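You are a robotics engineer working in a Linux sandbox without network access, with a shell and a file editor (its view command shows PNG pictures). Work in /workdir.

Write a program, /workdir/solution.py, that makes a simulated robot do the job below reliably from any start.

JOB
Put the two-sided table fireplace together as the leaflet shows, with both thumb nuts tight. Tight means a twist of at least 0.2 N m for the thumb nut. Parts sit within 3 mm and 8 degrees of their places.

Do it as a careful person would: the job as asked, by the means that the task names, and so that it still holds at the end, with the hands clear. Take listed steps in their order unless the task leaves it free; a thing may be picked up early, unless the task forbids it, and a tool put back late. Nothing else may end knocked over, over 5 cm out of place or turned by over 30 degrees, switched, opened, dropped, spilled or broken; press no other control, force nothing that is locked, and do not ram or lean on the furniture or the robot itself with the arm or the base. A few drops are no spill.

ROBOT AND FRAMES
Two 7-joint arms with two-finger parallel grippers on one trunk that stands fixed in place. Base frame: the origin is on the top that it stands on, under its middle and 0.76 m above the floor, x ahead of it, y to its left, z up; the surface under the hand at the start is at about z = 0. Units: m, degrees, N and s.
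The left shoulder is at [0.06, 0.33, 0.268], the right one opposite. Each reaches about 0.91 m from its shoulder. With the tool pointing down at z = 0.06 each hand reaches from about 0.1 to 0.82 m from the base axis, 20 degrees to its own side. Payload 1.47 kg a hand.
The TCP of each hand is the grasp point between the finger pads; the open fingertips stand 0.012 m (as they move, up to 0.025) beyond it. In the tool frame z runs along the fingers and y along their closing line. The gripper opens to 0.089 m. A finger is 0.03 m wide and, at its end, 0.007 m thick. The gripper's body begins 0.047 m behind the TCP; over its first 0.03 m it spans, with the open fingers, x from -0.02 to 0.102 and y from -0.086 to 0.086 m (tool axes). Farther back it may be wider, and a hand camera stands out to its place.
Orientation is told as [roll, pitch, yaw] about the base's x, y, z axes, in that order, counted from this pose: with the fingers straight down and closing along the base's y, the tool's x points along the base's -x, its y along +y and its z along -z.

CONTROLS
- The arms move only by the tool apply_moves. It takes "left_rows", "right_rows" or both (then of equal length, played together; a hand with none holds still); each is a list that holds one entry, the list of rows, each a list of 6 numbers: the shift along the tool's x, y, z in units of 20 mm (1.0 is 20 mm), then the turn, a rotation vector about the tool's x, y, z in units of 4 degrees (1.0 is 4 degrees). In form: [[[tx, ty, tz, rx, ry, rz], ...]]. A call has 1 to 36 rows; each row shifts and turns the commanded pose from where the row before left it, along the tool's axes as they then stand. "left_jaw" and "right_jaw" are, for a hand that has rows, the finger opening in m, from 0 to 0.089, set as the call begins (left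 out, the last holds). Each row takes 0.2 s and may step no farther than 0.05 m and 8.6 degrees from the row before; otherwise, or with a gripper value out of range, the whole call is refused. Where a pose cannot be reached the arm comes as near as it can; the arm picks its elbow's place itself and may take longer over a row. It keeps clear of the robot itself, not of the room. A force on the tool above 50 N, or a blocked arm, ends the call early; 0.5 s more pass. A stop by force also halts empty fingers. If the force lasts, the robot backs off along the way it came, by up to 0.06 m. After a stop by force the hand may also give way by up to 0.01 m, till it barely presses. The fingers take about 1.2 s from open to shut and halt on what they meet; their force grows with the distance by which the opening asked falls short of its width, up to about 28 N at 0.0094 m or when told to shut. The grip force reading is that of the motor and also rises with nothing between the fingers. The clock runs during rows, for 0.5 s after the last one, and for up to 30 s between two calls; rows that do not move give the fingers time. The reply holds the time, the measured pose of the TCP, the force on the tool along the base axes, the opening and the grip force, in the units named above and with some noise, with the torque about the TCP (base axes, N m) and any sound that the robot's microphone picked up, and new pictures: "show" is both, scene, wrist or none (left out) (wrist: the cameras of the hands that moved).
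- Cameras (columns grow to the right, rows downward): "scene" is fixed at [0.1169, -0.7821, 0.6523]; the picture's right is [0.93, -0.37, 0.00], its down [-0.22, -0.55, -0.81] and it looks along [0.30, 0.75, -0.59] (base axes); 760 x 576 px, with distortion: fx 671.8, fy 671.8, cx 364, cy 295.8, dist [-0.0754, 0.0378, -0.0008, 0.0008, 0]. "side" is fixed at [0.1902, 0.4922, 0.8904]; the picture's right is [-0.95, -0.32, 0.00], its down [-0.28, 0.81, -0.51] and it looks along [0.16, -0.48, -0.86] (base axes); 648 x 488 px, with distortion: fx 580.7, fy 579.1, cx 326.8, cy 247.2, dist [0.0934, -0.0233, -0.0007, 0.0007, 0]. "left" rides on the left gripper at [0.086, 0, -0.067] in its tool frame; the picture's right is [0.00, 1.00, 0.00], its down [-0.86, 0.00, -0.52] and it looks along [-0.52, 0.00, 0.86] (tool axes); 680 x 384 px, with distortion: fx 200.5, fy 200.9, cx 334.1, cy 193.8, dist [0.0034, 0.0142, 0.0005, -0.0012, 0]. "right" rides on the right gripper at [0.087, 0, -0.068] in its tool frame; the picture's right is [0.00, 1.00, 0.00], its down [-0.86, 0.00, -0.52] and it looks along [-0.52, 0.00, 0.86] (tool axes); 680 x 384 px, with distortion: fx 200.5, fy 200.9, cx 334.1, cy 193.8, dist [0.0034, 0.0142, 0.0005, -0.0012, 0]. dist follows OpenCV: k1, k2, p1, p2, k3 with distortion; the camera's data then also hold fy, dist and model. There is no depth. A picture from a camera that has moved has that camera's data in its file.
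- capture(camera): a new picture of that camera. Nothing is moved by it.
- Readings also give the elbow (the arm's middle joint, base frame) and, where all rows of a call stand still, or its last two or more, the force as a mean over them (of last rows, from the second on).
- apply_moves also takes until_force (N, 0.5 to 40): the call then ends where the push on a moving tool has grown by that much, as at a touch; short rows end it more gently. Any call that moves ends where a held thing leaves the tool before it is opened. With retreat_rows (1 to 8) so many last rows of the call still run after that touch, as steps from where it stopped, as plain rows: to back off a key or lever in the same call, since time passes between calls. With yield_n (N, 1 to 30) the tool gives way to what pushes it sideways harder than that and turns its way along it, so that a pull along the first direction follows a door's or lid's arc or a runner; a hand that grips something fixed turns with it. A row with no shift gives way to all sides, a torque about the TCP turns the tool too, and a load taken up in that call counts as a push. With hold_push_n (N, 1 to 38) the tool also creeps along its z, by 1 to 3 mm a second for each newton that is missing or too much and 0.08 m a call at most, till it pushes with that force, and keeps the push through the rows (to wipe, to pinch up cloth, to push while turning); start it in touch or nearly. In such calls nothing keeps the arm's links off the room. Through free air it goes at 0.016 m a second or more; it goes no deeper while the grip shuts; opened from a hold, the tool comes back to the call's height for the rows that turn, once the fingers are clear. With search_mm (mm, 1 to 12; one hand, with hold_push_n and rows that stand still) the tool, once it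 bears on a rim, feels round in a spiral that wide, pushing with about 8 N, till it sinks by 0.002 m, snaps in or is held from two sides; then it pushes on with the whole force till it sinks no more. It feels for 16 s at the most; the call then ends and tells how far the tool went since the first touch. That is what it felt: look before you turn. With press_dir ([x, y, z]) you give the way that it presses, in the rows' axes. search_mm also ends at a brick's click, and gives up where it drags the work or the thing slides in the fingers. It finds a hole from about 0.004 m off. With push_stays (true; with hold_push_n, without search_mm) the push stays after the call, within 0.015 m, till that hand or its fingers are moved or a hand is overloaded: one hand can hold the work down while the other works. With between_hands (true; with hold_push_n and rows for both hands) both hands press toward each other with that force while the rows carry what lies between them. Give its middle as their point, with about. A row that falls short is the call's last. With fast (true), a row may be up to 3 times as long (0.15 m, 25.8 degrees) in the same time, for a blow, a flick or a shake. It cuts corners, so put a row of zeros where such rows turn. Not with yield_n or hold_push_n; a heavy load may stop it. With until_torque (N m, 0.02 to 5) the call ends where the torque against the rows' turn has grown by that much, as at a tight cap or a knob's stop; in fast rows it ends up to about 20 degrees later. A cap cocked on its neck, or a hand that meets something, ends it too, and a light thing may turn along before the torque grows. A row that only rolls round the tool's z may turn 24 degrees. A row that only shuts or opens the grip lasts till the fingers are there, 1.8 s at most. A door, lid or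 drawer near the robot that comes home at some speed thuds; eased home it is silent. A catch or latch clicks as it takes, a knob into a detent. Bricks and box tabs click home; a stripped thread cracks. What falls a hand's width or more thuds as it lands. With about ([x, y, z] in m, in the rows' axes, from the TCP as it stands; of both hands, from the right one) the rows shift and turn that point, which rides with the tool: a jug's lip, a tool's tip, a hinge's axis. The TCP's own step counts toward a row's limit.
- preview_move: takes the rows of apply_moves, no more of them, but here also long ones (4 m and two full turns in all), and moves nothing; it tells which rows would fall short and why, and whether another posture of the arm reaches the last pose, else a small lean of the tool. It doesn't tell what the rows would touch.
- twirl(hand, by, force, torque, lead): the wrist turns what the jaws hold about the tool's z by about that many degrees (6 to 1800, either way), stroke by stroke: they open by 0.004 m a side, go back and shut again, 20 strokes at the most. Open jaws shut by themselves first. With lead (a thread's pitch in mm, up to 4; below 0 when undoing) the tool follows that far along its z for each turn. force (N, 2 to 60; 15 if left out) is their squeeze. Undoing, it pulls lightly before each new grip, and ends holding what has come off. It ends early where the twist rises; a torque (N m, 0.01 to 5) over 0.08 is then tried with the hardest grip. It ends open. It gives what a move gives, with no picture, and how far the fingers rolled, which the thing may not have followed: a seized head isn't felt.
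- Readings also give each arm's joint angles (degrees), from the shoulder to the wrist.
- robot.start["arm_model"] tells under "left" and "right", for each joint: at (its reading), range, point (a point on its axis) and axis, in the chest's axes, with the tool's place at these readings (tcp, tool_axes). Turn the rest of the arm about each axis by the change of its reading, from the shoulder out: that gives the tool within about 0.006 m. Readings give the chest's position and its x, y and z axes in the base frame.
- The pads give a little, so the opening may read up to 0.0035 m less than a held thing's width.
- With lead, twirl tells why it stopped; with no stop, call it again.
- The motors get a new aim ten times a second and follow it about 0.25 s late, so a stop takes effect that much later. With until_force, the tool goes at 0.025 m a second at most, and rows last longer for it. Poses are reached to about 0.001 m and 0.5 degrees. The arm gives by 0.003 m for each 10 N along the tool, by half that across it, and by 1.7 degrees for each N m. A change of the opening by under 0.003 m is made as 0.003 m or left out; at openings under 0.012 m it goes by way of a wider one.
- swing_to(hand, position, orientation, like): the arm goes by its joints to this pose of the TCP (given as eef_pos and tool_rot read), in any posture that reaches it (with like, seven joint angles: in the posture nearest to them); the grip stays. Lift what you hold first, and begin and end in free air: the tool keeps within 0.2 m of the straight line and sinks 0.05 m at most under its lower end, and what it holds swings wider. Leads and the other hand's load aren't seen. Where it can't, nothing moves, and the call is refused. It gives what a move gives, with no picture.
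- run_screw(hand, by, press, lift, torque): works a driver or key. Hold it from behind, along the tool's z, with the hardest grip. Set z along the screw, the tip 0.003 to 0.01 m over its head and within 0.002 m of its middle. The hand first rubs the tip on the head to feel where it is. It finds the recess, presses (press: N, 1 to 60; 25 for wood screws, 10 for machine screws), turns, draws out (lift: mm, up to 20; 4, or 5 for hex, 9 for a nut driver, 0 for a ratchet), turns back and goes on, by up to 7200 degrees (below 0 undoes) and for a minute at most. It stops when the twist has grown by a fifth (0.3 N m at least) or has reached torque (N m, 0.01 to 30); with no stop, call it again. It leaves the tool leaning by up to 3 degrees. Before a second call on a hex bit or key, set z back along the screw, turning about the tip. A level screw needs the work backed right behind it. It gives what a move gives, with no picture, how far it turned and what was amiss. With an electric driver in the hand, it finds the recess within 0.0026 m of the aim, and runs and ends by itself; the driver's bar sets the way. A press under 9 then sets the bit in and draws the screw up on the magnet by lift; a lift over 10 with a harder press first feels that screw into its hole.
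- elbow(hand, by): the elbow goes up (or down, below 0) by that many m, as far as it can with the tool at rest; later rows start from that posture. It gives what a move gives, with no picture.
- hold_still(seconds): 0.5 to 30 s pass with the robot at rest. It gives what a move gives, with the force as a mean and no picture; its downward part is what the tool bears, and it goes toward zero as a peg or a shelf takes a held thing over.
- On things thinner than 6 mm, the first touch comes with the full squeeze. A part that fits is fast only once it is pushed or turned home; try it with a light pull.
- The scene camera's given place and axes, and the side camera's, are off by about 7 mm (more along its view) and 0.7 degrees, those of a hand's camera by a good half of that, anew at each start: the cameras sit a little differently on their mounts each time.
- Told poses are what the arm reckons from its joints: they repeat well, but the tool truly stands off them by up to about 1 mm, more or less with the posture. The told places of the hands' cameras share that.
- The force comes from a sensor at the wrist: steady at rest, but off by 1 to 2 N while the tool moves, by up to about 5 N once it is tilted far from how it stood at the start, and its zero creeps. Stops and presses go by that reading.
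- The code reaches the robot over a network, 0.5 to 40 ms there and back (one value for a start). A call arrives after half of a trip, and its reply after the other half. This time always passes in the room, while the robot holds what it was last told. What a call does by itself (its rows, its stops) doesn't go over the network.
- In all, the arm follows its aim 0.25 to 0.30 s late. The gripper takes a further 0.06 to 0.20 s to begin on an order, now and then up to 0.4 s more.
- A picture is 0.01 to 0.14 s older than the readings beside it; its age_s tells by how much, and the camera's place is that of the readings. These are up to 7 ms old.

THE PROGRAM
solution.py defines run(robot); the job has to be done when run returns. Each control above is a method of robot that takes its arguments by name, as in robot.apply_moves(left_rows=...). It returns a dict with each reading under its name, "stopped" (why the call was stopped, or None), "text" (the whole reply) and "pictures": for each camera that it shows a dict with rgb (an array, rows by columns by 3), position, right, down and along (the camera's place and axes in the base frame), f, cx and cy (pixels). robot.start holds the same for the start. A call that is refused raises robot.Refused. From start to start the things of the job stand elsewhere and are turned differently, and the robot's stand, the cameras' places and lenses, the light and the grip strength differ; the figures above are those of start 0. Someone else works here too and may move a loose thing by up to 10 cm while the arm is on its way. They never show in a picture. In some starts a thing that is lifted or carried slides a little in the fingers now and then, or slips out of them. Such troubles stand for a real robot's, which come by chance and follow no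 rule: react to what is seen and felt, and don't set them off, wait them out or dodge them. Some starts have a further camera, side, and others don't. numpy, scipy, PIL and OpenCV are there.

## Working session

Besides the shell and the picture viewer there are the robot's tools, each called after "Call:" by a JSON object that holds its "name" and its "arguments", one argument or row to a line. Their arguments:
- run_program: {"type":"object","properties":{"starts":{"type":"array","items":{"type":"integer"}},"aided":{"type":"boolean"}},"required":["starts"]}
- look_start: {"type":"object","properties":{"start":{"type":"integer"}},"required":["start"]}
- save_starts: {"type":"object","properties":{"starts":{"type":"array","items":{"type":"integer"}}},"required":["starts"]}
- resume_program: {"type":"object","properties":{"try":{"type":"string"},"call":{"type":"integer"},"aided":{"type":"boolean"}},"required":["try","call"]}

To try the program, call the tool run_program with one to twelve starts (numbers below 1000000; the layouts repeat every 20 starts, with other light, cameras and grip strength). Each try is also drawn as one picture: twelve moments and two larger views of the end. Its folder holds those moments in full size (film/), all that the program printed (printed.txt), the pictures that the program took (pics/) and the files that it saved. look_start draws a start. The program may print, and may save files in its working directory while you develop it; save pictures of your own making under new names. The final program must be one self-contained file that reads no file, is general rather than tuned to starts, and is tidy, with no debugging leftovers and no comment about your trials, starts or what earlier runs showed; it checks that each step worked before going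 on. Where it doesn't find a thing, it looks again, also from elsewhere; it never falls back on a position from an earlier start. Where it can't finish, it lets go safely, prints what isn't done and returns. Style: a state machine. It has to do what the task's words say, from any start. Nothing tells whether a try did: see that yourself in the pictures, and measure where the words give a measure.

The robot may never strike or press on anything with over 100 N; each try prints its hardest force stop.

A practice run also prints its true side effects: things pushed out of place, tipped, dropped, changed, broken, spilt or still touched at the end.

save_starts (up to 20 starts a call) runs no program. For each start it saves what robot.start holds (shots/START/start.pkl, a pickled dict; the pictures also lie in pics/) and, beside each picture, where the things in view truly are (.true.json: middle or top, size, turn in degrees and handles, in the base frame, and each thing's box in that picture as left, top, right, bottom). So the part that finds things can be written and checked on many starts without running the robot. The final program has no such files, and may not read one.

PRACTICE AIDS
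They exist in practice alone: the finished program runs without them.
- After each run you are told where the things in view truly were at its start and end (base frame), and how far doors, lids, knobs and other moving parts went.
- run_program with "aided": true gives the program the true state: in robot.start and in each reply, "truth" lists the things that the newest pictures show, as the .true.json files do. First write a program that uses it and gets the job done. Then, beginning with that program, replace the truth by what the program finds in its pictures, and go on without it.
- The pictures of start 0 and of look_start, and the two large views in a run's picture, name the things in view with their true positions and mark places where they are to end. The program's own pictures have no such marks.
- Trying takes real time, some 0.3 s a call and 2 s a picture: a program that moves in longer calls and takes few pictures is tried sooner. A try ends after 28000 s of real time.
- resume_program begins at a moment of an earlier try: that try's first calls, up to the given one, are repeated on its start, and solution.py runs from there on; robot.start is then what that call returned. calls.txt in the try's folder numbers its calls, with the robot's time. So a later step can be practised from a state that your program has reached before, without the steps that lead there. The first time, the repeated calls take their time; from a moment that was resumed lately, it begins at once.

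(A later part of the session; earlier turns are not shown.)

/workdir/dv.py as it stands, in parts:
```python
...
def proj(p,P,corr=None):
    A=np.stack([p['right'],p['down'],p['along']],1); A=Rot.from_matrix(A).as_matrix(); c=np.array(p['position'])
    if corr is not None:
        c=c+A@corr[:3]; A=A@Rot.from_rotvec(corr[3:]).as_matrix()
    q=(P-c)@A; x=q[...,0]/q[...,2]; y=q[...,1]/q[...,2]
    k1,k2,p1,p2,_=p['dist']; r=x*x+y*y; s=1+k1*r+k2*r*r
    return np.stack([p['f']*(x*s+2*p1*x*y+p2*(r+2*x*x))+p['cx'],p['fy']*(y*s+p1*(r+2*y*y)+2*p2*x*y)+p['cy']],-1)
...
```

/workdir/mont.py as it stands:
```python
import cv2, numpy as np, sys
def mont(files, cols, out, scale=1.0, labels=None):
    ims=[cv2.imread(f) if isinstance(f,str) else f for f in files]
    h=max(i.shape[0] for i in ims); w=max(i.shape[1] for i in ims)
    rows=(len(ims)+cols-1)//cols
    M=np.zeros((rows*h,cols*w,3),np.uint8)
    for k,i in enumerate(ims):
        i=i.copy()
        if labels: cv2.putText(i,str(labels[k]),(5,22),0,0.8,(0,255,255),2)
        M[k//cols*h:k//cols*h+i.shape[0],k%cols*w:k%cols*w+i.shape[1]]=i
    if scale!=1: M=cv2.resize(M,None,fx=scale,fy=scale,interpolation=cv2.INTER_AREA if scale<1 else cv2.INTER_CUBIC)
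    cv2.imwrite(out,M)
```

View /workdir/v/a.png

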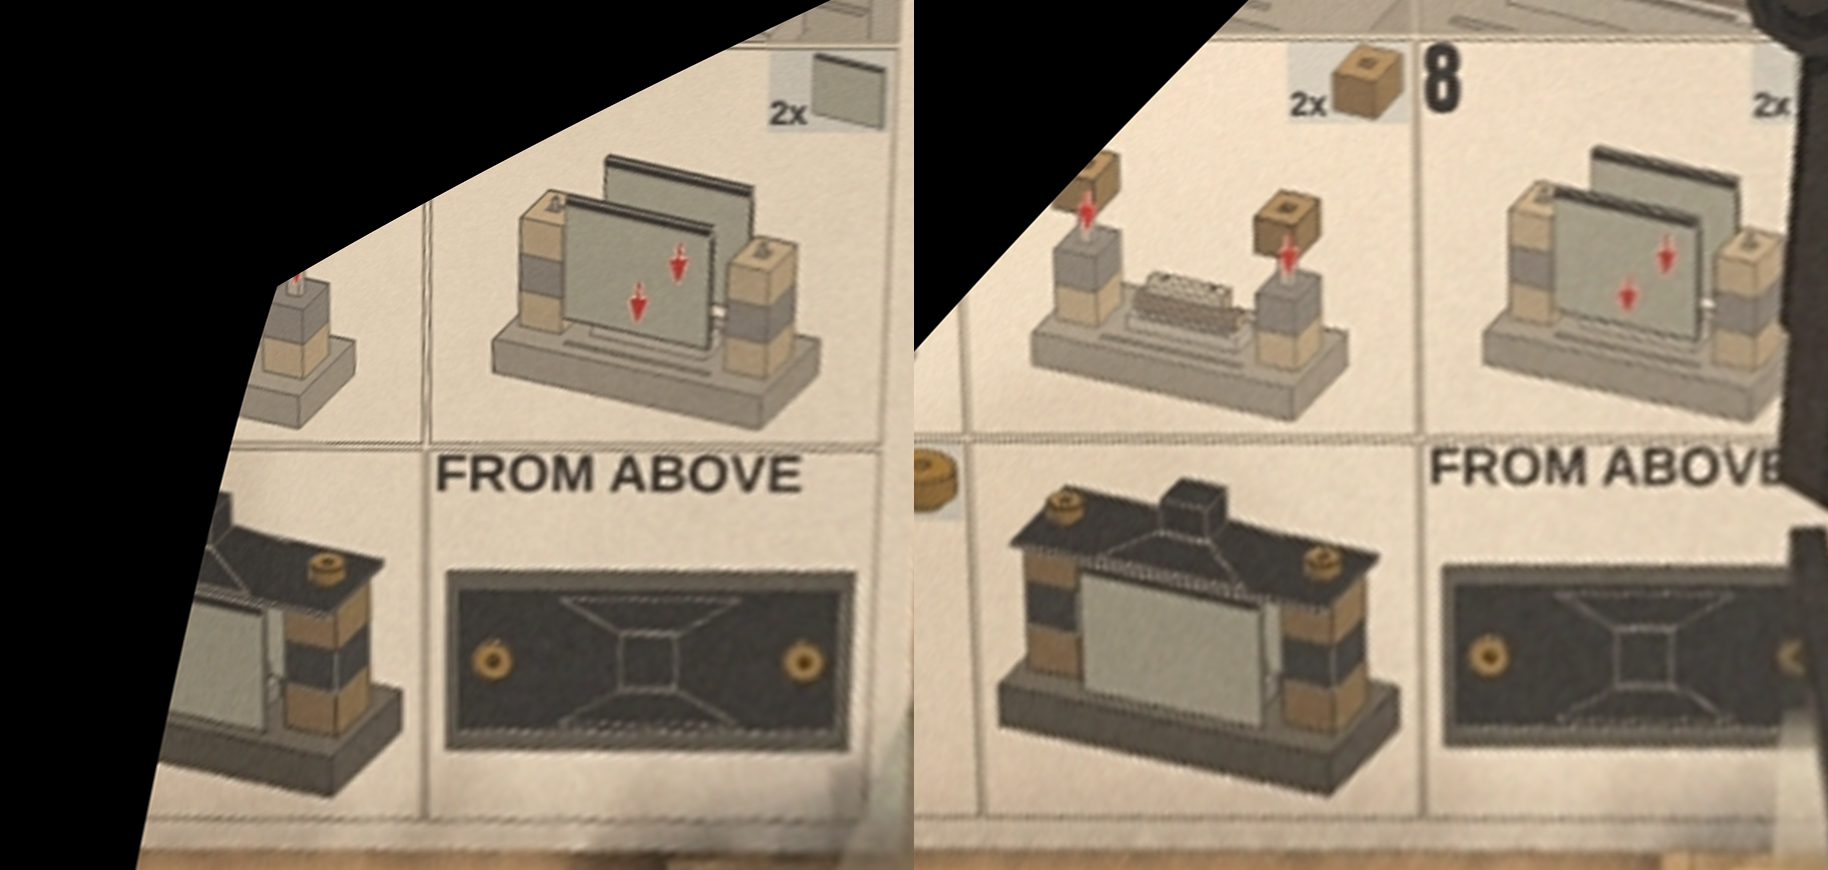

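```bash
cd /workdir
python3 - <<'E'
from dv import *
S=lambda i:pickle.load(open(f'shots/{i}/start.pkl','rb'))
def ann(i,c):
    p=S(i)['pictures'][c];im=p['rgb'][:,:,::-1].copy()
    for x in np.arange(-.1,.81,.1):
        for y in np.arange(-.8,.81,.1):
            P=np.array([x,y,0])
            d=(P-p['position']);
            if d@p['along']/np.linalg.norm(d)>.75:
                u=np.round(proj(p,P)).astype(int);cv2.circle(im,tuple(u),2,(0,0,255) if abs(x)<.01 or abs(y)<.01 else (0,255,0),-1)
    return im
print([ (i,S(i)['pictures']['scene']['position']) for i in (14,5,10,12)])
mont([ann(14,'scene'),ann(5,'scene'),ann(10,'scene'),ann(12,'side')],2,'v/a.png')
E
```

```text
[(14, array([-0.5003, -0.8805,  1.356 ])), (5, array([ 0.2912, -0.8842,  0.6229])), (10, array([ 0.4667, -0.8993,  0.9573])), (12, array([-0.0187,  0.3226,  0.9   ]))]
```

View /workdir/v/a.png

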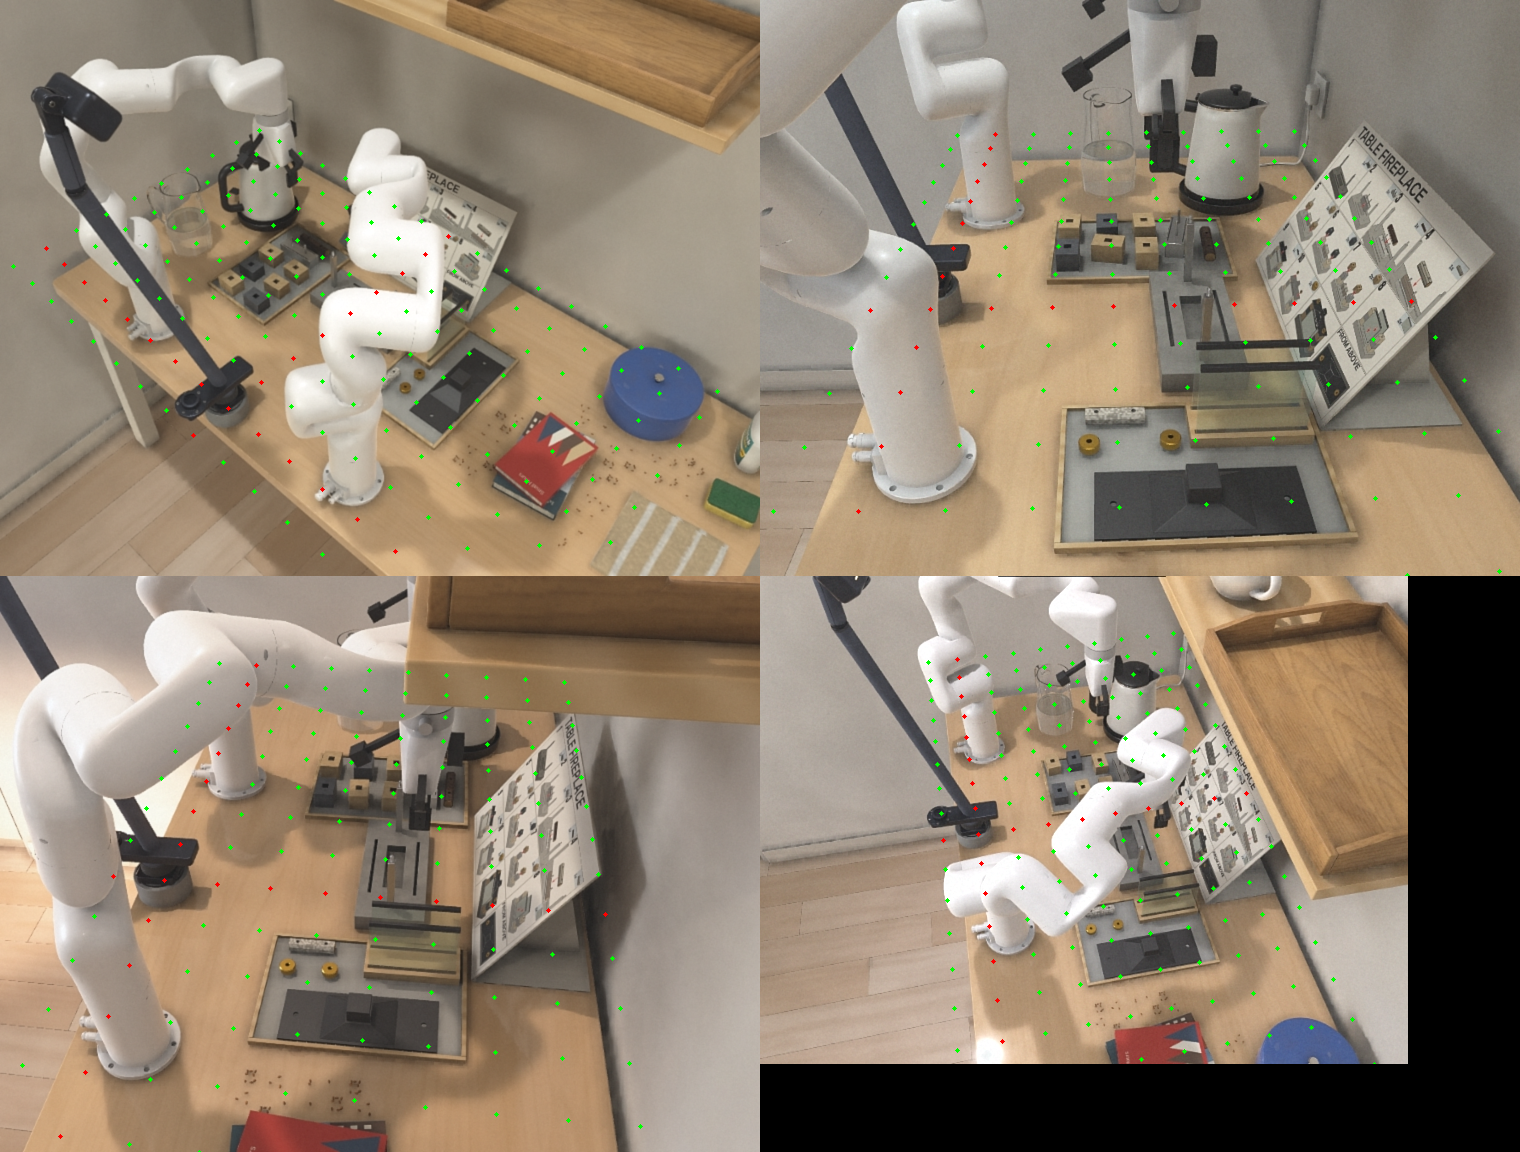

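```bash
cd /workdir
cat > kin.py <<'E'
import numpy as np,pickle
from scipy.spatial.transform import Rotation as Rot
R0=np.diag([-1.,1,-1])
def ori(yaw): return Rot.from_euler('z',yaw,degrees=True).as_matrix()@R0
class Kin:
    def __init__(s,st,h):
        m=st['arm_model'][h];s.at=np.array(m['at']);s.rng=np.array(m['range']);o=np.array(st['chest position'])
        s.pt=np.array(m['point'])+o;s.ax=np.array(m['axis']);s.ax/=np.linalg.norm(s.ax,axis=1)[:,None];s.tcp=np.array(m['tcp'])+o;s.R=np.array(m['tool_axes']).T
    def fk(s,q):
        R=np.eye(3);t=np.zeros(3);P=[];A=[]
        for i in range(7):
            P.append(R@s.pt[i]+t);A.append(R@s.ax[i]);r=Rot.from_rotvec(s.ax[i]*np.radians(q[i]-s.at[i])).as_matrix()
            t=t+R@(s.pt[i]-r@s.pt[i]);R=R@r
        return R@s.tcp+t,R@s.R,np.array(P),np.array(A)
if __name__=='__main__':
  for st in (0,6,12):
    s=pickle.load(open(f'shots/{st}/start.pkl','rb'))
    for h in('left','right'):
        k=Kin(s,h);p,R,P,A=k.fk([0,0,0,90,0,90,0]);print(h,p.round(4),R.round(3).tolist());print(P.round(4).tolist(),A.round(3).tolist())
  L=pickle.load(open('runs/002_start0/log.pkl','rb'));s=pickle.load(open(f'shots/0/start.pkl','rb'));k=Kin(s,'left')
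  for r in L[1:15:3]: p,R,P,A=k.fk(r['left_joint angles']);print((p-r['left_eef_pos']).round(4),(P[3]-r['left_elbow']).round(4))
E
python3 kin.py
```

```text
left [0.5311 0.3299 0.3916] [[1.0, -0.0, -0.0], [-0.0, -1.0, -0.0], [-0.0, 0.0, -1.0]]
[[0.06, 0.33, 0.2679], [0.06, 0.33, 0.2679], [0.06, 0.33, 0.561], [0.1125, 0.33, 0.5609], [0.455, 0.33, 0.6384], [0.455, 0.33, 0.6384], [0.531, 0.33, 0.5414]] [[0.0, 0.0, -1.0], [0.0, 1.0, 0.0], [-0.0, 0.0, -1.0], [-0.0, 1.0, 0.0], [-1.0, -0.0, 0.0], [-0.0, 1.0, -0.0], [0.0, 0.0, 1.0]]
right [ 0.5309 -0.3301  0.3917] [[1.0, -0.0, 0.0], [-0.0, -1.0, -0.0], [0.0, 0.0, -1.0]]
[[0.06, -0.33, 0.2679], [0.06, -0.33, 0.2679], [0.06, -0.33, 0.5609], [0.1125, -0.33, 0.5609], [0.455, -0.33, 0.6384], [0.455, -0.33, 0.6384], [0.531, -0.3301, 0.5415]] [[0.0, 0.0, 1.0], [0.0, 1.0, 0.0], [-0.0, 0.0, 1.0], [0.0, 1.0, 0.0], [1.0, -0.0, 0.0], [0.0, 1.0, -0.0], [0.0, -0.0, -1.0]]
left [0.5309 0.3301 0.3918] [[1.0, -0.0, 0.0], [-0.0, -1.0, -0.0], [0.0, 0.0, -1.0]]
[[0.0599, 0.3302, 0.268], [0.0599, 0.3302, 0.268], [0.0598, 0.3302, 0.561], [0.1124, 0.3302, 0.561], [0.4548, 0.3302, 0.6385], [0.4548, 0.3302, 0.6385], [0.5308, 0.3301, 0.5416]] [[0.0, 0.0, -1.0], [-0.0, 1.0, 0.0], [0.0, 0.0, -1.0], [0.0, 1.0, 0.0], [-1.0, 0.0, -0.0], [0.0, 1.0, -0.0], [-0.0, 0.0, 1.0]]
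right [ 0.5309 -0.3298  0.3917] [[1.0, -0.0, -0.0], [-0.0, -1.0, 0.0], [-0.0, -0.0, -1.0]]
[[0.0599, -0.3298, 0.268], [0.0599, -0.3298, 0.268], [0.0599, -0.3298, 0.561], [0.1124, -0.3298, 0.5611], [0.4549, -0.3298, 0.6386], [0.4549, -0.3298, 0.6386], [0.5309, -0.3298, 0.5415]] [[0.0, 0.0, 1.0], [0.0, 1.0, 0.0], [-0.0, 0.0, 1.0], [-0.0, 1.0, -0.0], [1.0, 0.0, 0.0], [-0.0, 1.0, 0.0], [-0.0, 0.0, -1.0]]
left [0.531  0.33   0.3917] [[1.0, -0.0, 0.0], [-0.0, -1.0, -0.0], [0.0, 0.0, -1.0]]
[[0.06, 0.3301, 0.268], [0.06, 0.3301, 0.268], [0.06, 0.3301, 0.5611], [0.1125, 0.3301, 0.5611], [0.455, 0.3301, 0.6385], [0.455, 0.3301, 0.6385], [0.531, 0.33, 0.5415]] [[0.0, 0.0, -1.0], [0.0, 1.0, 0.0], [0.0, -0.0, -1.0], [0.0, 1.0, -0.0], [-1.0, 0.0, -0.0], [0.0, 1.0, -0.0], [-0.0, 0.0, 1.0]]
right [ 0.531  -0.3299  0.3917] [[1.0, -0.0, -0.0], [-0.0, -1.0, 0.0], [-0.0, -0.0, -1.0]]
[[0.06, -0.3299, 0.268], [0.06, -0.3299, 0.268], [0.06, -0.3299, 0.5611], [0.1125, -0.3299, 0.561], [0.455, -0.3299, 0.6385], [0.455, -0.3299, 0.6385], [0.531, -0.3299, 0.5415]] [[0.0, 0.0, 1.0], [-0.0, 1.0, 0.0], [-0.0, -0.0, 1.0], [-0.0, 1.0, 0.0], [1.0, -0.0, -0.0], [0.0, 1.0, 0.0], [-0.0, 0.0, -1.0]]
[-0.0003  0.0001 -0.0003] [-0.0002 -0.0003 -0.0002]
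[-0.0002  0.0001 -0.0003] [-0.     -0.0003 -0.0001]
[-0.0003  0.0001 -0.    ] [ 0.     -0.0003  0.0005]
[ 0.     -0.0001  0.0005] [-0.0002  0.0003  0.0001]
[ 0.0006  0.0004 -0.0002] [-0.0002  0.0001  0.0007]
```

```bash
cd /workdir; cat > solution.py <<'E'
import numpy as np, pickle, time, os, sys
from scipy.spatial.transform import Rotation as Rot
R0=np.diag([-1.,1,-1])
def ori(yaw,tilt=0,roll=0):
    return Rot.from_euler('z',yaw,degrees=True).as_matrix()@R0@Rot.from_euler('yx',[tilt,roll],degrees=True).as_matrix()
def pose(r,h):
    return np.array(r[h+'_eef_pos']),Rot.from_euler('xyz',r[h+'_tool_rot'],degrees=True).as_matrix()@R0
def rows(p,R,p1,R1,step=.04):
    rv=Rot.from_matrix(R.T@R1).as_rotvec()
    n=int(max(1,np.ceil(np.linalg.norm(p1-p)/step),np.ceil(np.degrees(np.linalg.norm(rv))/8)))
    out=[]
    for i in range(n):
        out.append(list(R.T@(p1-p)/n/0.02)+list(np.degrees(rv)/n/4))
        R=R@Rot.from_rotvec(rv/n).as_matrix()
    return out
def ik(h,p,yaw):
    s=1 if h=='left' else -1
    dx,dy=p[0]-.06,p[1]-.33*s;az=np.degrees(np.arctan2(dy,dx));r=np.hypot(dx,dy)-.076;z=p[2]-.0212
    d=np.hypot(r,z);a,b=.2977,.3512
    up=np.degrees(np.arctan2(r,z)-np.arccos((a*a+d*d-b*b)/(2*a*d)));fo=np.degrees(np.arctan2(r,z)+np.arccos((b*b+d*d-a*a)/(2*b*d)))
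    q2=up-10.16;q4=fo+12.75-q2
    return [-s*az,q2,0,q4,0,180-q2-q4,(s*(yaw-az))%360-180]
def run(robot):
    S={'r':robot.start}; log=[];C={h:pose(robot.start,h) for h in('left','right')}
    def rep(tag,h,r,t):
        S['r']=r;p2,R2=pose(r,h);p,R=C[h];log.append((tag,r))
        print(tag,h[0],'err',np.round((p2-p)*1000,1),np.round(np.degrees(Rot.from_matrix(R2@R.T).as_rotvec()),1),r['stopped'],r['t'],round(time.time()-t,1),np.round(r[h+'_joint angles']).astype(int).tolist(),r[h+'_ft_force'],r[h+'_moment'],r[h+'_grip_width'],[l for l in r['text'].split('\n') if l.split(':')[0] not in robot.start and 'allow' not in l])
        return r
    def go(tag,h,p,R=None,jaw=None,still=0,step=.04,**kw):
        p0,Ra=C[h];R=Ra if R is None else R
        rr=rows(p0,Ra,np.array(p,float),R,step)+[[0]*6]*still;C[h]=(np.array(p,float),R)
        kw[h+'_rows']=[rr]
        if jaw is not None: kw[h+'_jaw']=jaw
        t=time.time();return rep(tag,h,robot.apply_moves(**kw),t)
    def sw(h,p,yaw):
        t=time.time();C[h]=(np.array(p,float),ori(yaw));q=ik(h,p,yaw)
        try: r=robot.swing_to(hand=h,position=list(p),orientation=[0,0,yaw],like=[float(x) for x in q])
        except robot.Refused as e: print('refused',e);C[h]=pose(S['r'],h);return
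        print(np.round(q));return rep('swing',h,r,t)
    sw('right',[.36,-.3,.3],-20)
    sw('left',[.36,.2,.3],0)
    for i in range(3): go('zero','left',C['left'][0])
    for i in range(2): t=time.time();rep('hold','left',robot.hold_still(seconds=.5),t)
    for i in range(4): go('small','left',C['left'][0]+[.0003,0,0])
    for i in range(3): go('y','left',C['left'][0]+[0,-.02,0])
    for i in range(3): go('y-still','left',C['left'][0]+[0,.02,0],still=3)
    sw('left',[.25,.08,.2],0)
    sw('right',[.25,-.12,.12],-90+180-0) if 0 else None
    sw('right',[.27,-.14,.22],-90)
    go('down','left',[.25,.08,.1]); 
    sw('right',[.25,-.16,.14],90)
    t=time.time();log.append(('cap',robot.capture(camera='right')));print(log[-1][1].keys(),log[-1][1]['text'][:200],time.time()-t)
    sw('left',[.25,.08,.1],90);log.append(('cap',robot.capture(camera='right')));log.append(('cap',robot.capture(camera='scene')))
    for j in(.056,.04,.02,0.):
        go('jaw','left',C['left'][0],jaw=j,show='wrist');log.append(('cap',robot.capture(camera='right')))
    sw('right',[.36,-.3,.3],-20)
    go('down','left',[.25,.08,.045])
    go('touch','left',[.25,.08,.015],until_force=2.0,step=.004)
    C['left']=pose(S['r'],'left')
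    go('zero','left',C['left'][0],still=2)
    go('up','left',C['left'][0]+[0,0,.005])
    go('touch','left',[.25,.08,.02],until_force=2.0,step=.001)
    C['left']=pose(S['r'],'left')
    go('zero','left',C['left'][0],still=2)
    go('up','left',C['left'][0]+[0,0,.0005],still=2)
    go('up','left',C['left'][0]+[0,0,.01],jaw=.04,still=4)
    go('touch','left',[.25,.08,.018],until_force=1.0,step=.002)
    C['left']=pose(S['r'],'left')
    go('up','left',[.25,.08,.25])
    go('rows','left',[.42,.065,.25],ori(0))
    go('rows','left',[.42,.065,.19])
    go('rows','left',[.42,.065,.25])
    go('rows','left',[.33,.25,.25],ori(90))
    go('rows','left',[.33,.25,.08])
    t=time.time();rep('elbow','left',robot.elbow(hand='left',by=.1),t)
    sw('left',[.33,.25,.3],90)
    sw('left',[.33,.25,.3],-90)
    pickle.dump(log,open('log.pkl','wb'))
E
```

```text
(no output)
```

Call:
{"name": "run_program", "arguments": {
  "starts": [0]
}}

```text
start 0: the program ran to its end; ended at 70 s after 52 calls; force stops 0; side effects: none; picture: runs/003_start0/film.png
truly, at the start (base frame, m): burner middle [0.458, 0.233, 0.035], turned -88.0 degrees; brown log middle [0.516, 0.233, 0.014], turned -92.0 degrees; white log middle [0.294, -0.213, 0.014], turned -1.0 degrees; sandstone block middle [0.26, 0.281, 0.023], turned -2.0 degrees; sandstone block middle [0.4, 0.185, 0.023], turned -1.0 degrees; slate block middle [0.26, 0.185, 0.023], turned 0.0 degrees; slate block middle [0.33, 0.281, 0.023], turned 1.0 degrees; sandstone block middle [0.4, 0.281, 0.023], turned 2.0 degrees; sandstone block middle [0.33, 0.185, 0.023], turned 3.0 degrees; glass pane middle [0.464, -0.211, 0.066], turned -1.0 degrees; glass pane middle [0.464, -0.253, 0.066], turned -1.0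 degrees; fireplace hood middle [0.387, -0.349, 0.029], turned -1.0 degrees; thumb nut middle [0.29, -0.259, 0.013], turned 3.0 degrees; thumb nut middle [0.365, -0.213, 0.013], turned -73.0 degrees; kettle lid middle [0.534, 0.446, 0.215], turned to -0.0 degrees (shut 0.0, open 82.0); fireplace plinth middle [0.42, -0.035, 0.078], turned -90.0 degrees
truly, at the end (base frame, m): burner middle [0.458, 0.233, 0.035], turned -88.0 degrees; brown log middle [0.516, 0.233, 0.014], turned -92.0 degrees; white log middle [0.294, -0.213, 0.014], turned -1.0 degrees; sandstone block middle [0.26, 0.281, 0.023], turned -2.0 degrees; sandstone block middle [0.4, 0.185, 0.023], turned -1.0 degrees; slate block middle [0.26, 0.185, 0.023], turned 0.0 degrees; slate block middle [0.33, 0.281, 0.023], turned 1.0 degrees; sandstone block middle [0.4, 0.281, 0.023], turned 2.0 degrees; sandstone block middle [0.33, 0.185, 0.023], turned 3.0 degrees; glass pane middle [0.464, -0.211, 0.066], turned -1.0 degrees; glass pane middle [0.464, -0.253, 0.066], turned -1.0 degrees; fireplace hood middle [0.387, -0.349, 0.029], turned -1.0 degrees; thumb nut middle [0.29, -0.259, 0.013], turned 3.0 degrees; thumb nut middle [0.365, -0.213, 0.013], turned -73.0 degrees; kettle lid middle [0.534, 0.446, 0.215], turned to -0.0 degrees (shut 0.0, open 82.0); fireplace parts tray middle [0.388, -0.297, 0.012], turned -91.0 degrees
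truly, parts that move: kettle lid turns from 0 (shut) to 82 (open) degrees: -0 at the start, -0 to -0 on the way, -0 at the end
es on the row's line, as far along as the tool got"]
zero l err [-0.1  0.1  0. ] [-0.1 -0.  -0. ] None 47.9 1.1 [50, -2, 3, 161, 0, 21, -37] [-0.1, 0.1, -0.1] [-0.02, -0.03, 0.01] 0.0 ['left_mean force: [-0.18, -0.13, 0.02]', 'right_mean force: [-0.2, -0.35, -0.28]']
up l err [-0.1  0.1 -0.5] [0. 0. 0.] None 49.0 0.9 [50, -2, 3, 161, 0, 21, -37] [-0.2, -0.1, 0.0] [0.01, -0.03, 0.0] 0.0 ['left_mean force: [-0.22, -0.03, 0.0]', 'right_mean force: [-0.21, -0.32, -0.31]']
up l err [-0.6  0.4 -0.5] [0. 0. 0.] None 50.6 1.0 [50, -4, 3, 161, 1, 24, -38] [-0.6, 0.0, -0.5] [0.0, -0.1, 0.0] 0.04 ['left_mean force: [-0.4, 0.03, -0.38]', 'right_mean force: [-0.22, -0.3, -0.32]']
touch l err [0.  0.9 6.2] [-0.1 -0.  -0. ] stopped in row 7 (left hand): the force on the tool changed by as much as was asked; the commanded pose now lies on the row's line, as far along as the tool got 52.6 1.2 [49, -2, 3, 161, 0, 21, -38] [-0.4, 0.6, 0.3] [-0.08, -0.04, 0.0] 0.04 ["stopped in row 7 (left hand): the force on the tool changed by as much as was asked; the commanded pose now lies on the row's line, as far along as the tool got"]
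up l err [-0.8  0.  -0.9] [ 0.  -0.1 -0. ] None 54.3 1.3 [49, -32, 3, 143, 2, 69, -39] [-0.3, 0.4, -0.2] [-0.05, -0.05, 0.0] 0.04 []
rows l err [-0.1 -0.7 -0.7] [ 0.   0.1 -0.1] None 57.3 1.8 [55, -5, -18, 119, -2, 66, -142] [-0.1, 0.0, -0.5] [0.0, -0.02, 0.01] 0.04 []
rows l err [-0.3 -0.2 -0.1] [0.1 0.1 0.1] None 58.2 0.6 [54, -2, -18, 126, -1, 56, -143] [-0.4, 0.2, 0.0] [-0.02, -0.06, 0.01] 0.04 []
rows l err [-1.1  0.  -0.4] [ 0.  -0.1  0.1] None 59.2 0.8 [54, -6, -17, 119, -2, 66, -142] [-0.2, 0.1, -0.2] [-0.01, -0.04, -0.01] 0.04 []
rows l err [-0.5 -0.7 -0.4] [ 0.  -0.4  0.1] None 62.1 1.8 [32, -41, -12, 147, -9, 72, -65] [-0.2, 0.6, -0.2] [-0.1, -0.03, 0.01] 0.04 []
rows l err [ 0.3  0.  -0.4] [-0.  -0.2 -0.1] None 63.7 0.9 [32, -22, -17, 166, -11, 36, -66] [0.1, 0.2, -0.1] [-0.02, -0.01, 0.01] 0.04 []
elbow l err [ 0.3  0.  -0.1] [-0.  -0.3 -0.1] None 64.5 0.7 [32, -22, -17, 166, -11, 36, -66] [-0.1, 0.2, -0.1] [-0.03, -0.01, 0.01] 0.04 ['left hand out of reach, approached as far as the arm can: row 1']
[ 17. -39.   0. 139.   0.  80. -73.]
swing l err [ 0.1 -0.4  0.3] [ 0.1 -0.4  0.1] None 66.2 1.0 [17, -40, 0, 139, 0, 80, -73] [-0.2, 0.0, -0.5] [-0.01, -0.03, -0.01] 0.04 []
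[ 17. -39.   0. 139.   0.  80. 107.]
swing l err [ 0.1 -0.4 -0.7] [ 0.2 -0.1 -0. ] None 70.4 2.5 [17, -39, 0, 139, 0, 80, 107] [-0.3, 0.1, 0.2] [-0.02, -0.05, 0.0] 0.04 []
```

```bash
cd /workdir; head -42 runs/003_start0/printed.txt | cut -c1-175; python3 - <<'E'
from dv import *
L=pickle.load(open('runs/003_start0/log.pkl','rb'))
P=[(c,p) for t,r in L for c,p in r['pictures'].items()]
print([c for c,p in P])
f=lambda p,k=1.4:cv2.resize(p['rgb'][:,:,::-1],None,fx=k,fy=k,interpolation=cv2.INTER_CUBIC)
R=[p for c,p in P if c=='right'];Lf=[p for c,p in P if c=='left']
mont([f(R[0]),f(R[1]),f(R[3]),f(Lf[1])],2,'v/a.png')
E
```

```text
[   6.  -35.    0.  136.    0.   79. -154.]
swing r err [-0.3  0.   0. ] [ 0.3 -0.  -0. ] None 1.7 1.1 [7, -35, -2, 136, 0, 79, -154] [0.2, -0.2, -0.2] [0.02, 0.04, 0.01] 0.0888 []
[  23.  -30.    0.  133.    0.   77. -157.]
swing l err [-0.4 -0.4  0.2] [ 0.1 -0.1  0.1] None 2.7 0.7 [24, -30, -1, 133, 0, 77, -156] [0.3, 0.2, -0.1] [-0.04, 0.04, 0.0] 0.0888 []
zero l err [-0.2 -0.3  0.3] [0.  0.  0.1] None 3.5 0.5 [25, -30, -1, 133, 0, 77, -156] [0.1, 0.0, 0.0] [-0.01, 0.02, 0.0] 0.0888 ['left_mean force: [0.27, 0.15, -0.07]', 'righ
zero l err [-0.2 -0.3  0.3] [0.  0.  0.1] None 4.2 0.5 [25, -30, -1, 133, 0, 77, -156] [0.3, 0.2, -0.1] [-0.02, 0.05, 0.0] 0.0888 ['left_mean force: [0.29, 0.14, -0.08]', 'rig
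zero l err [-0.2 -0.3  0.3] [0.  0.  0.1] None 5.0 0.5 [25, -30, -1, 133, 0, 77, -156] [0.2, 0.1, -0.1] [-0.02, 0.03, 0.0] 0.0888 ['left_mean force: [0.3, 0.14, -0.07]', 'righ
hold l err [-0.2 -0.3  0.3] [0.  0.  0.1] None 6.0 0.6 [25, -30, -1, 133, 0, 77, -156] [0.3, 0.2, -0.1] [-0.03, 0.05, 0.0] 0.0888 ['left_mean force: [0.3, 0.12, -0.08]', 'righ
hold l err [-0.2 -0.3  0.3] [0.  0.  0.1] None 7.0 0.9 [25, -30, -1, 133, 0, 77, -156] [0.2, 0.2, 0.1] [-0.02, 0.03, 0.0] 0.0888 ['left_mean force: [0.3, 0.12, -0.08]', 'right
small l err [-0.5 -0.3  0.3] [0.  0.  0.1] None 7.8 0.5 [25, -30, -1, 133, 0, 77, -156] [0.4, 0.1, -0.2] [-0.02, 0.06, 0.01] 0.0888 []
small l err [-0.1 -0.6  0.4] [0.  0.  0.1] None 8.5 0.5 [25, -30, -1, 133, 0, 77, -156] [0.3, 0.3, 0.1] [-0.05, 0.05, -0.01] 0.0888 []
small l err [-0.4 -0.6  0.4] [0.  0.  0.1] None 9.3 0.5 [25, -30, -1, 133, 0, 77, -156] [0.3, 0.4, 0.0] [-0.07, 0.04, -0.01] 0.0888 []
small l err [-0.2  0.5  0.1] [0.  0.  0.1] None 10.0 0.5 [25, -30, -1, 133, 0, 77, -156] [0.2, 0.3, 0.0] [-0.04, 0.03, -0.01] 0.0888 []
y l err [-0.7 -0.2  0.4] [0.1 0.  0.1] None 10.8 0.5 [26, -28, 1, 131, 0, 77, -154] [0.1, 0.2, -0.2] [-0.03, 0.01, 0.0] 0.0888 []
y l err [-0.  -0.4  0.6] [0.  0.  0.1] None 11.5 0.5 [26, -26, 2, 130, 1, 76, -152] [0.2, 0.4, -0.1] [-0.05, 0.03, -0.01] 0.0888 []
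y l err [0.1 0.1 0.1] [ 0.1 -0.1  0.1] None 12.3 0.7 [27, -24, 4, 128, 2, 76, -149] [0.2, 0.1, -0.2] [-0.01, 0.03, 0.0] 0.0888 []
y-still l err [ 0.2 -0.3  0.3] [0.  0.  0.1] None 13.6 0.8 [27, -26, 2, 130, 1, 76, -151] [0.2, 0.0, -0.2] [-0.01, 0.03, 0.0] 0.0888 ['left_mean force: [0.11, 0.34, -0.22]', '
y-still l err [ 0.1 -0.   0. ] [0.  0.  0.1] None 15.0 0.8 [26, -28, 0, 131, 0, 76, -154] [0.1, 0.0, -0.1] [-0.01, 0.0, 0.01] 0.0888 ['left_mean force: [0.08, 0.35, -0.1]', 'r
y-still l err [-0.5  0.2 -0.1] [0.  0.  0.1] None 16.3 0.8 [25, -30, -1, 133, -1, 77, -156] [0.1, 0.1, -0.3] [-0.01, 0.01, 0.0] 0.0888 ['left_mean force: [0.1, 0.32, -0.18]', 
[  53.  -29.    0.  149.    0.   60. -127.]
swing l err [-0.5  0.3 -0.2] [ 0.2 -0.1  0. ] None 17.7 0.9 [53, -29, 0, 149, 0, 60, -127] [-0.2, 0.5, -0.4] [-0.07, -0.01, 0.01] 0.0888 []
[ 42. -38.   0. 151.   0.  67. -48.]
swing r err [-0.1  0.6  0.2] [-0.1  0.1  0.1] None 20.5 1.9 [42, -38, 0, 151, 0, 67, -48] [0.0, -0.4, 0.1] [0.07, 0.01, 0.0] 0.0888 []
down l err [-0.3 -0.1  0.3] [0.1 0.  0. ] None 21.6 0.7 [53, -18, 0, 158, 0, 39, -127] [0.1, -0.2, -0.3] [0.03, 0.0, 0.0] 0.0888 []
[ 42. -39.   0. 165.   0.  53. 132.]
swing r err [ 0.2  0.  -0.1] [ 0.2 -0.   0. ] None 25.8 2.6 [39, -39, 3, 165, 3, 53, 130] [0.1, -0.3, -0.2] [0.04, 0.02, 0.0] 0.0888 []
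dict_keys(['stopped', 'text', 'taken', 'pictures']) taken 0.6702463626861572
[ 53. -18.   0. 158.   0.  39. -37.]
swing l err [-0.2  0.1 -0.2] [0.1 0.1 0.1] None 28.4 1.7 [50, -18, 2, 158, 1, 39, -38] [0.1, 0.3, -0.2] [-0.05, 0.01, 0.0] 0.0888 []
jaw l err [-0.2  0.2 -0.3] [0.1 0.1 0.1] None 29.7 1.3 [50, -18, 2, 158, 1, 39, -38] [0.0, 0.3, -0.3] [-0.04, 0.0, -0.01] 0.056 ['left_mean force: [0.01, 0.42, -0.27]', 'right
jaw l err [-0.2  0.2 -0.3] [0.1 0.1 0.1] None 30.9 1.1 [50, -18, 2, 158, 1, 39, -38] [0.0, 0.2, -0.2] [-0.03, 0.0, 0.0] 0.04 ['left_mean force: [0.01, 0.41, -0.27]', 'right_me
jaw l err [ 0.1  0.2 -0.5] [0.1 0.1 0.1] None 32.1 1.0 [50, -18, 2, 158, 1, 39, -38] [-0.1, 0.4, -0.3] [-0.05, -0.01, 0.0] 0.02 ['left_mean force: [0.02, 0.42, -0.26]', 'right
jaw l err [ 0.1  0.2 -0.5] [0.1 0.1 0.1] None 33.5 1.3 [50, -18, 2, 158, 1, 39, -38] [0.1, 0.3, -0.3] [-0.04, 0.02, 0.0] 0.0 ['left_mean force: [0.02, 0.42, -0.26]', 'right_me
[   6.  -35.    0.  136.    0.   79. -154.]
swing r err [-0.3 -0.5  0.3] [0.2 0.  0.1] None 39.8 4.4 [8, -35, -2, 136, -1, 79, -154] [-0.2, -0.4, -0.4] [0.06, -0.02, 0.01] 0.0888 []
down l err [0.2 0.2 0.3] [0.1 0.1 0.1] None 40.7 1.0 [50, -7, 3, 160, 1, 26, -38] [0.2, 0.4, -0.3] [-0.06, 0.02, 0.0] 0.0 []
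touch l err [ 0.4 -0.1  9.5] [0.1 0.1 0.1] stopped in row 8 (left hand): the force on the tool changed by as much as was asked; the commanded pose now lies on the row's line, 
zero l err [ 0.1 -0.1  0. ] [0. 0. 0.] None 43.9 0.9 [50, -2, 3, 161, 0, 21, -38] [0.2, 0.4, 0.1] [-0.05, 0.03, 0.01] 0.0 ['left_mean force: [0.02, 0.37, 0.19]', 'right_mean f
up l err [-1.   0.4 -0.5] [0. 0. 0.] None 44.7 0.6 [50, -3, 3, 161, 1, 22, -38] [-0.1, 0.3, -0.6] [-0.04, 0.0, 0.0] 0.0 []
touch l err [ 0.2 -0.6  4.5] [0. 0. 0.] stopped in row 8 (left hand): the force on the tool changed by as much as was asked; the commanded pose now lies on the row's line, as 
zero l err [-0.1  0.1  0. ] [-0.1 -0.  -0. ] None 47.9 1.1 [50, -2, 3, 161, 0, 21, -37] [-0.1, 0.1, -0.1] [-0.02, -0.03, 0.01] 0.0 ['left_mean force: [-0.18, -0.13, 0.02]', 'r
up l err [-0.1  0.1 -0.5] [0. 0. 0.] None 49.0 0.9 [50, -2, 3, 161, 0, 21, -37] [-0.2, -0.1, 0.0] [0.01, -0.03, 0.0] 0.0 ['left_mean force: [-0.22, -0.03, 0.0]', 'right_mean f
['right', 'right', 'scene', 'left', 'right', 'left', 'right', 'left', 'right', 'left', 'right']
```

View /workdir/v/a.png

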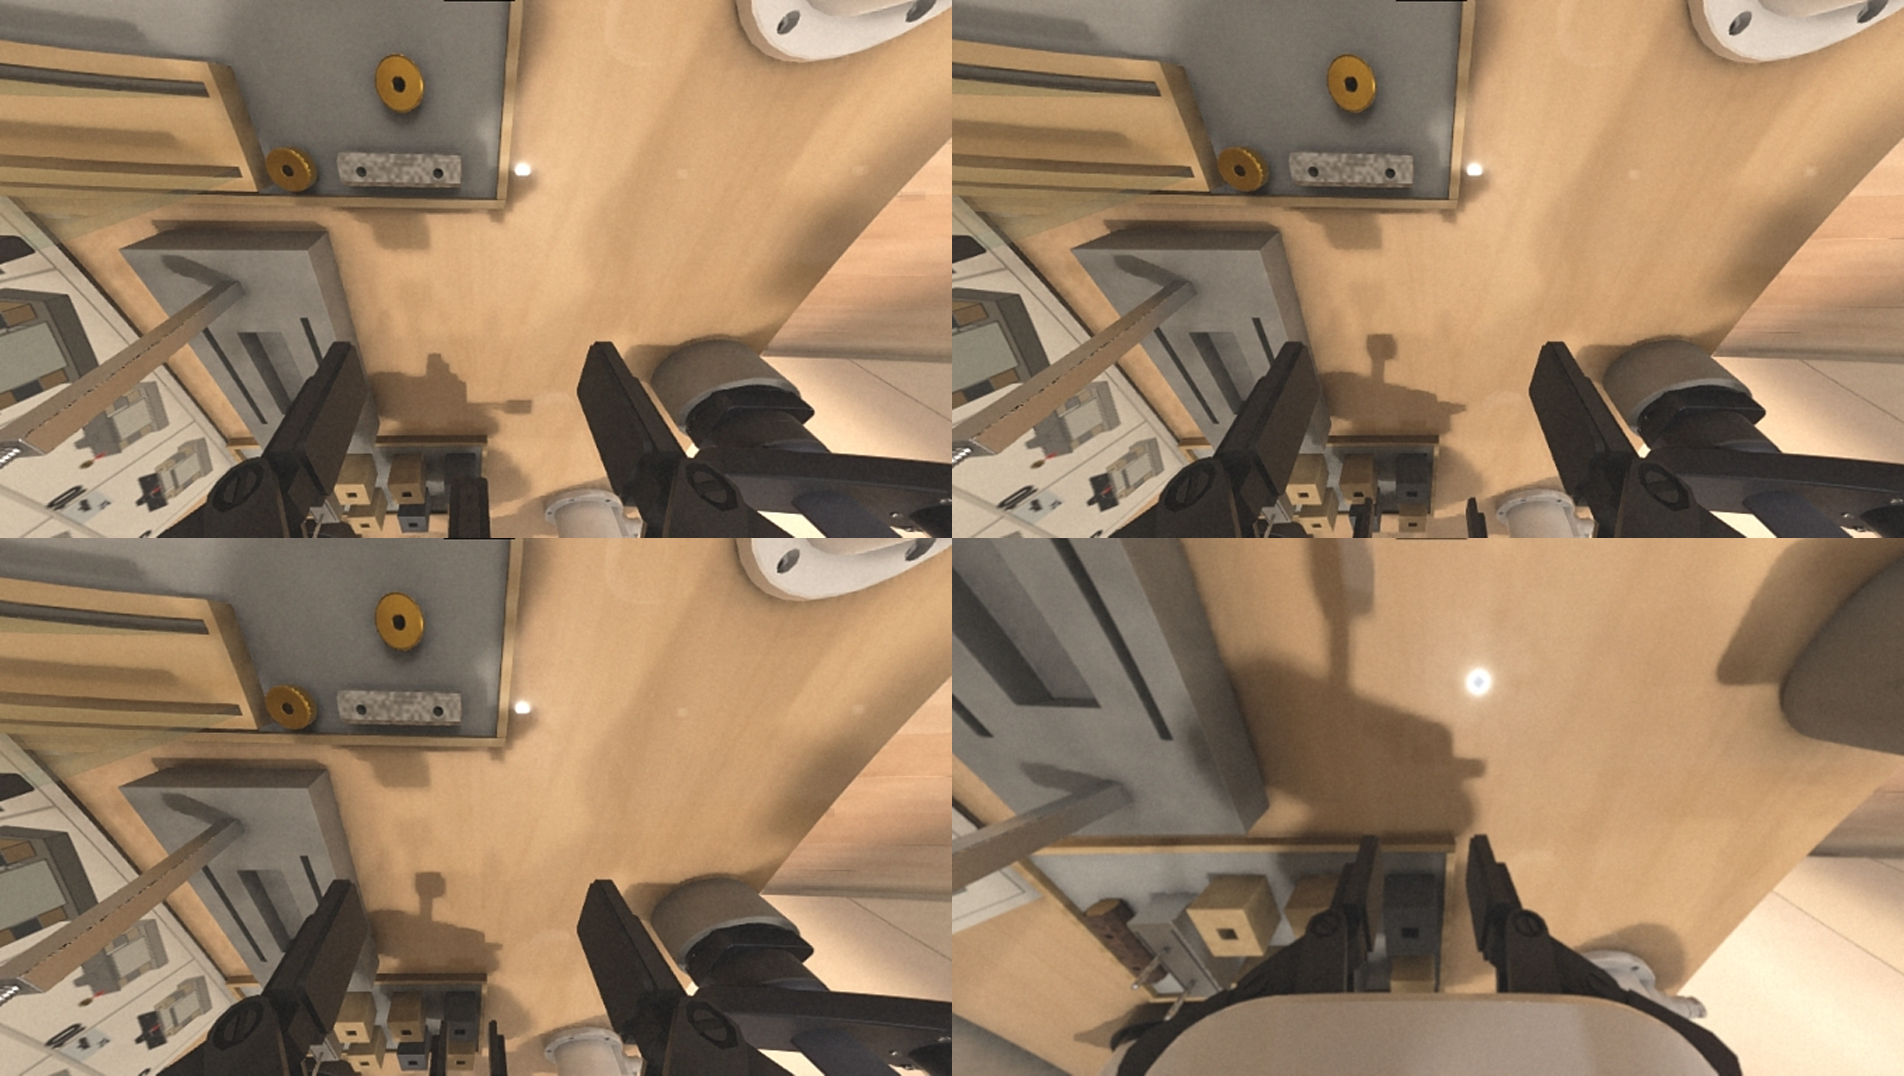

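```bash
cd /workdir
python3 - <<'E'
from dv import *
def side(i,h,plane,c='scene'):
    s=pickle.load(open(f'shots/{i}/start.pkl','rb'));p=s['pictures'][c];t=np.array(s[h+'_eef_pos'])
    res=.0003;U,W=np.meshgrid(np.arange(-.13,.13,res),np.arange(.2,-.04,-res))
    P=t+np.stack([U*(plane=='x'),U*(plane=='y'),W],-1);uv=proj(p,P).astype('f4')
    im=cv2.remap(p['rgb'][:,:,::-1].copy(),uv[...,0],uv[...,1],cv2.INTER_CUBIC)
    for a in np.arange(-12,13)*.01:
        for b in np.arange(-3,20)*.01: cv2.circle(im,(int((a+.13)/res),int((.2-b)/res)),2 if abs(a)<1e-6 or abs(b)<1e-6 else 1,(0,0,255),-1)
    return im
mont([side(5,'right','x'),side(18,'right','x')],2,'v/a.png')
E
```

```text
(no output)
```

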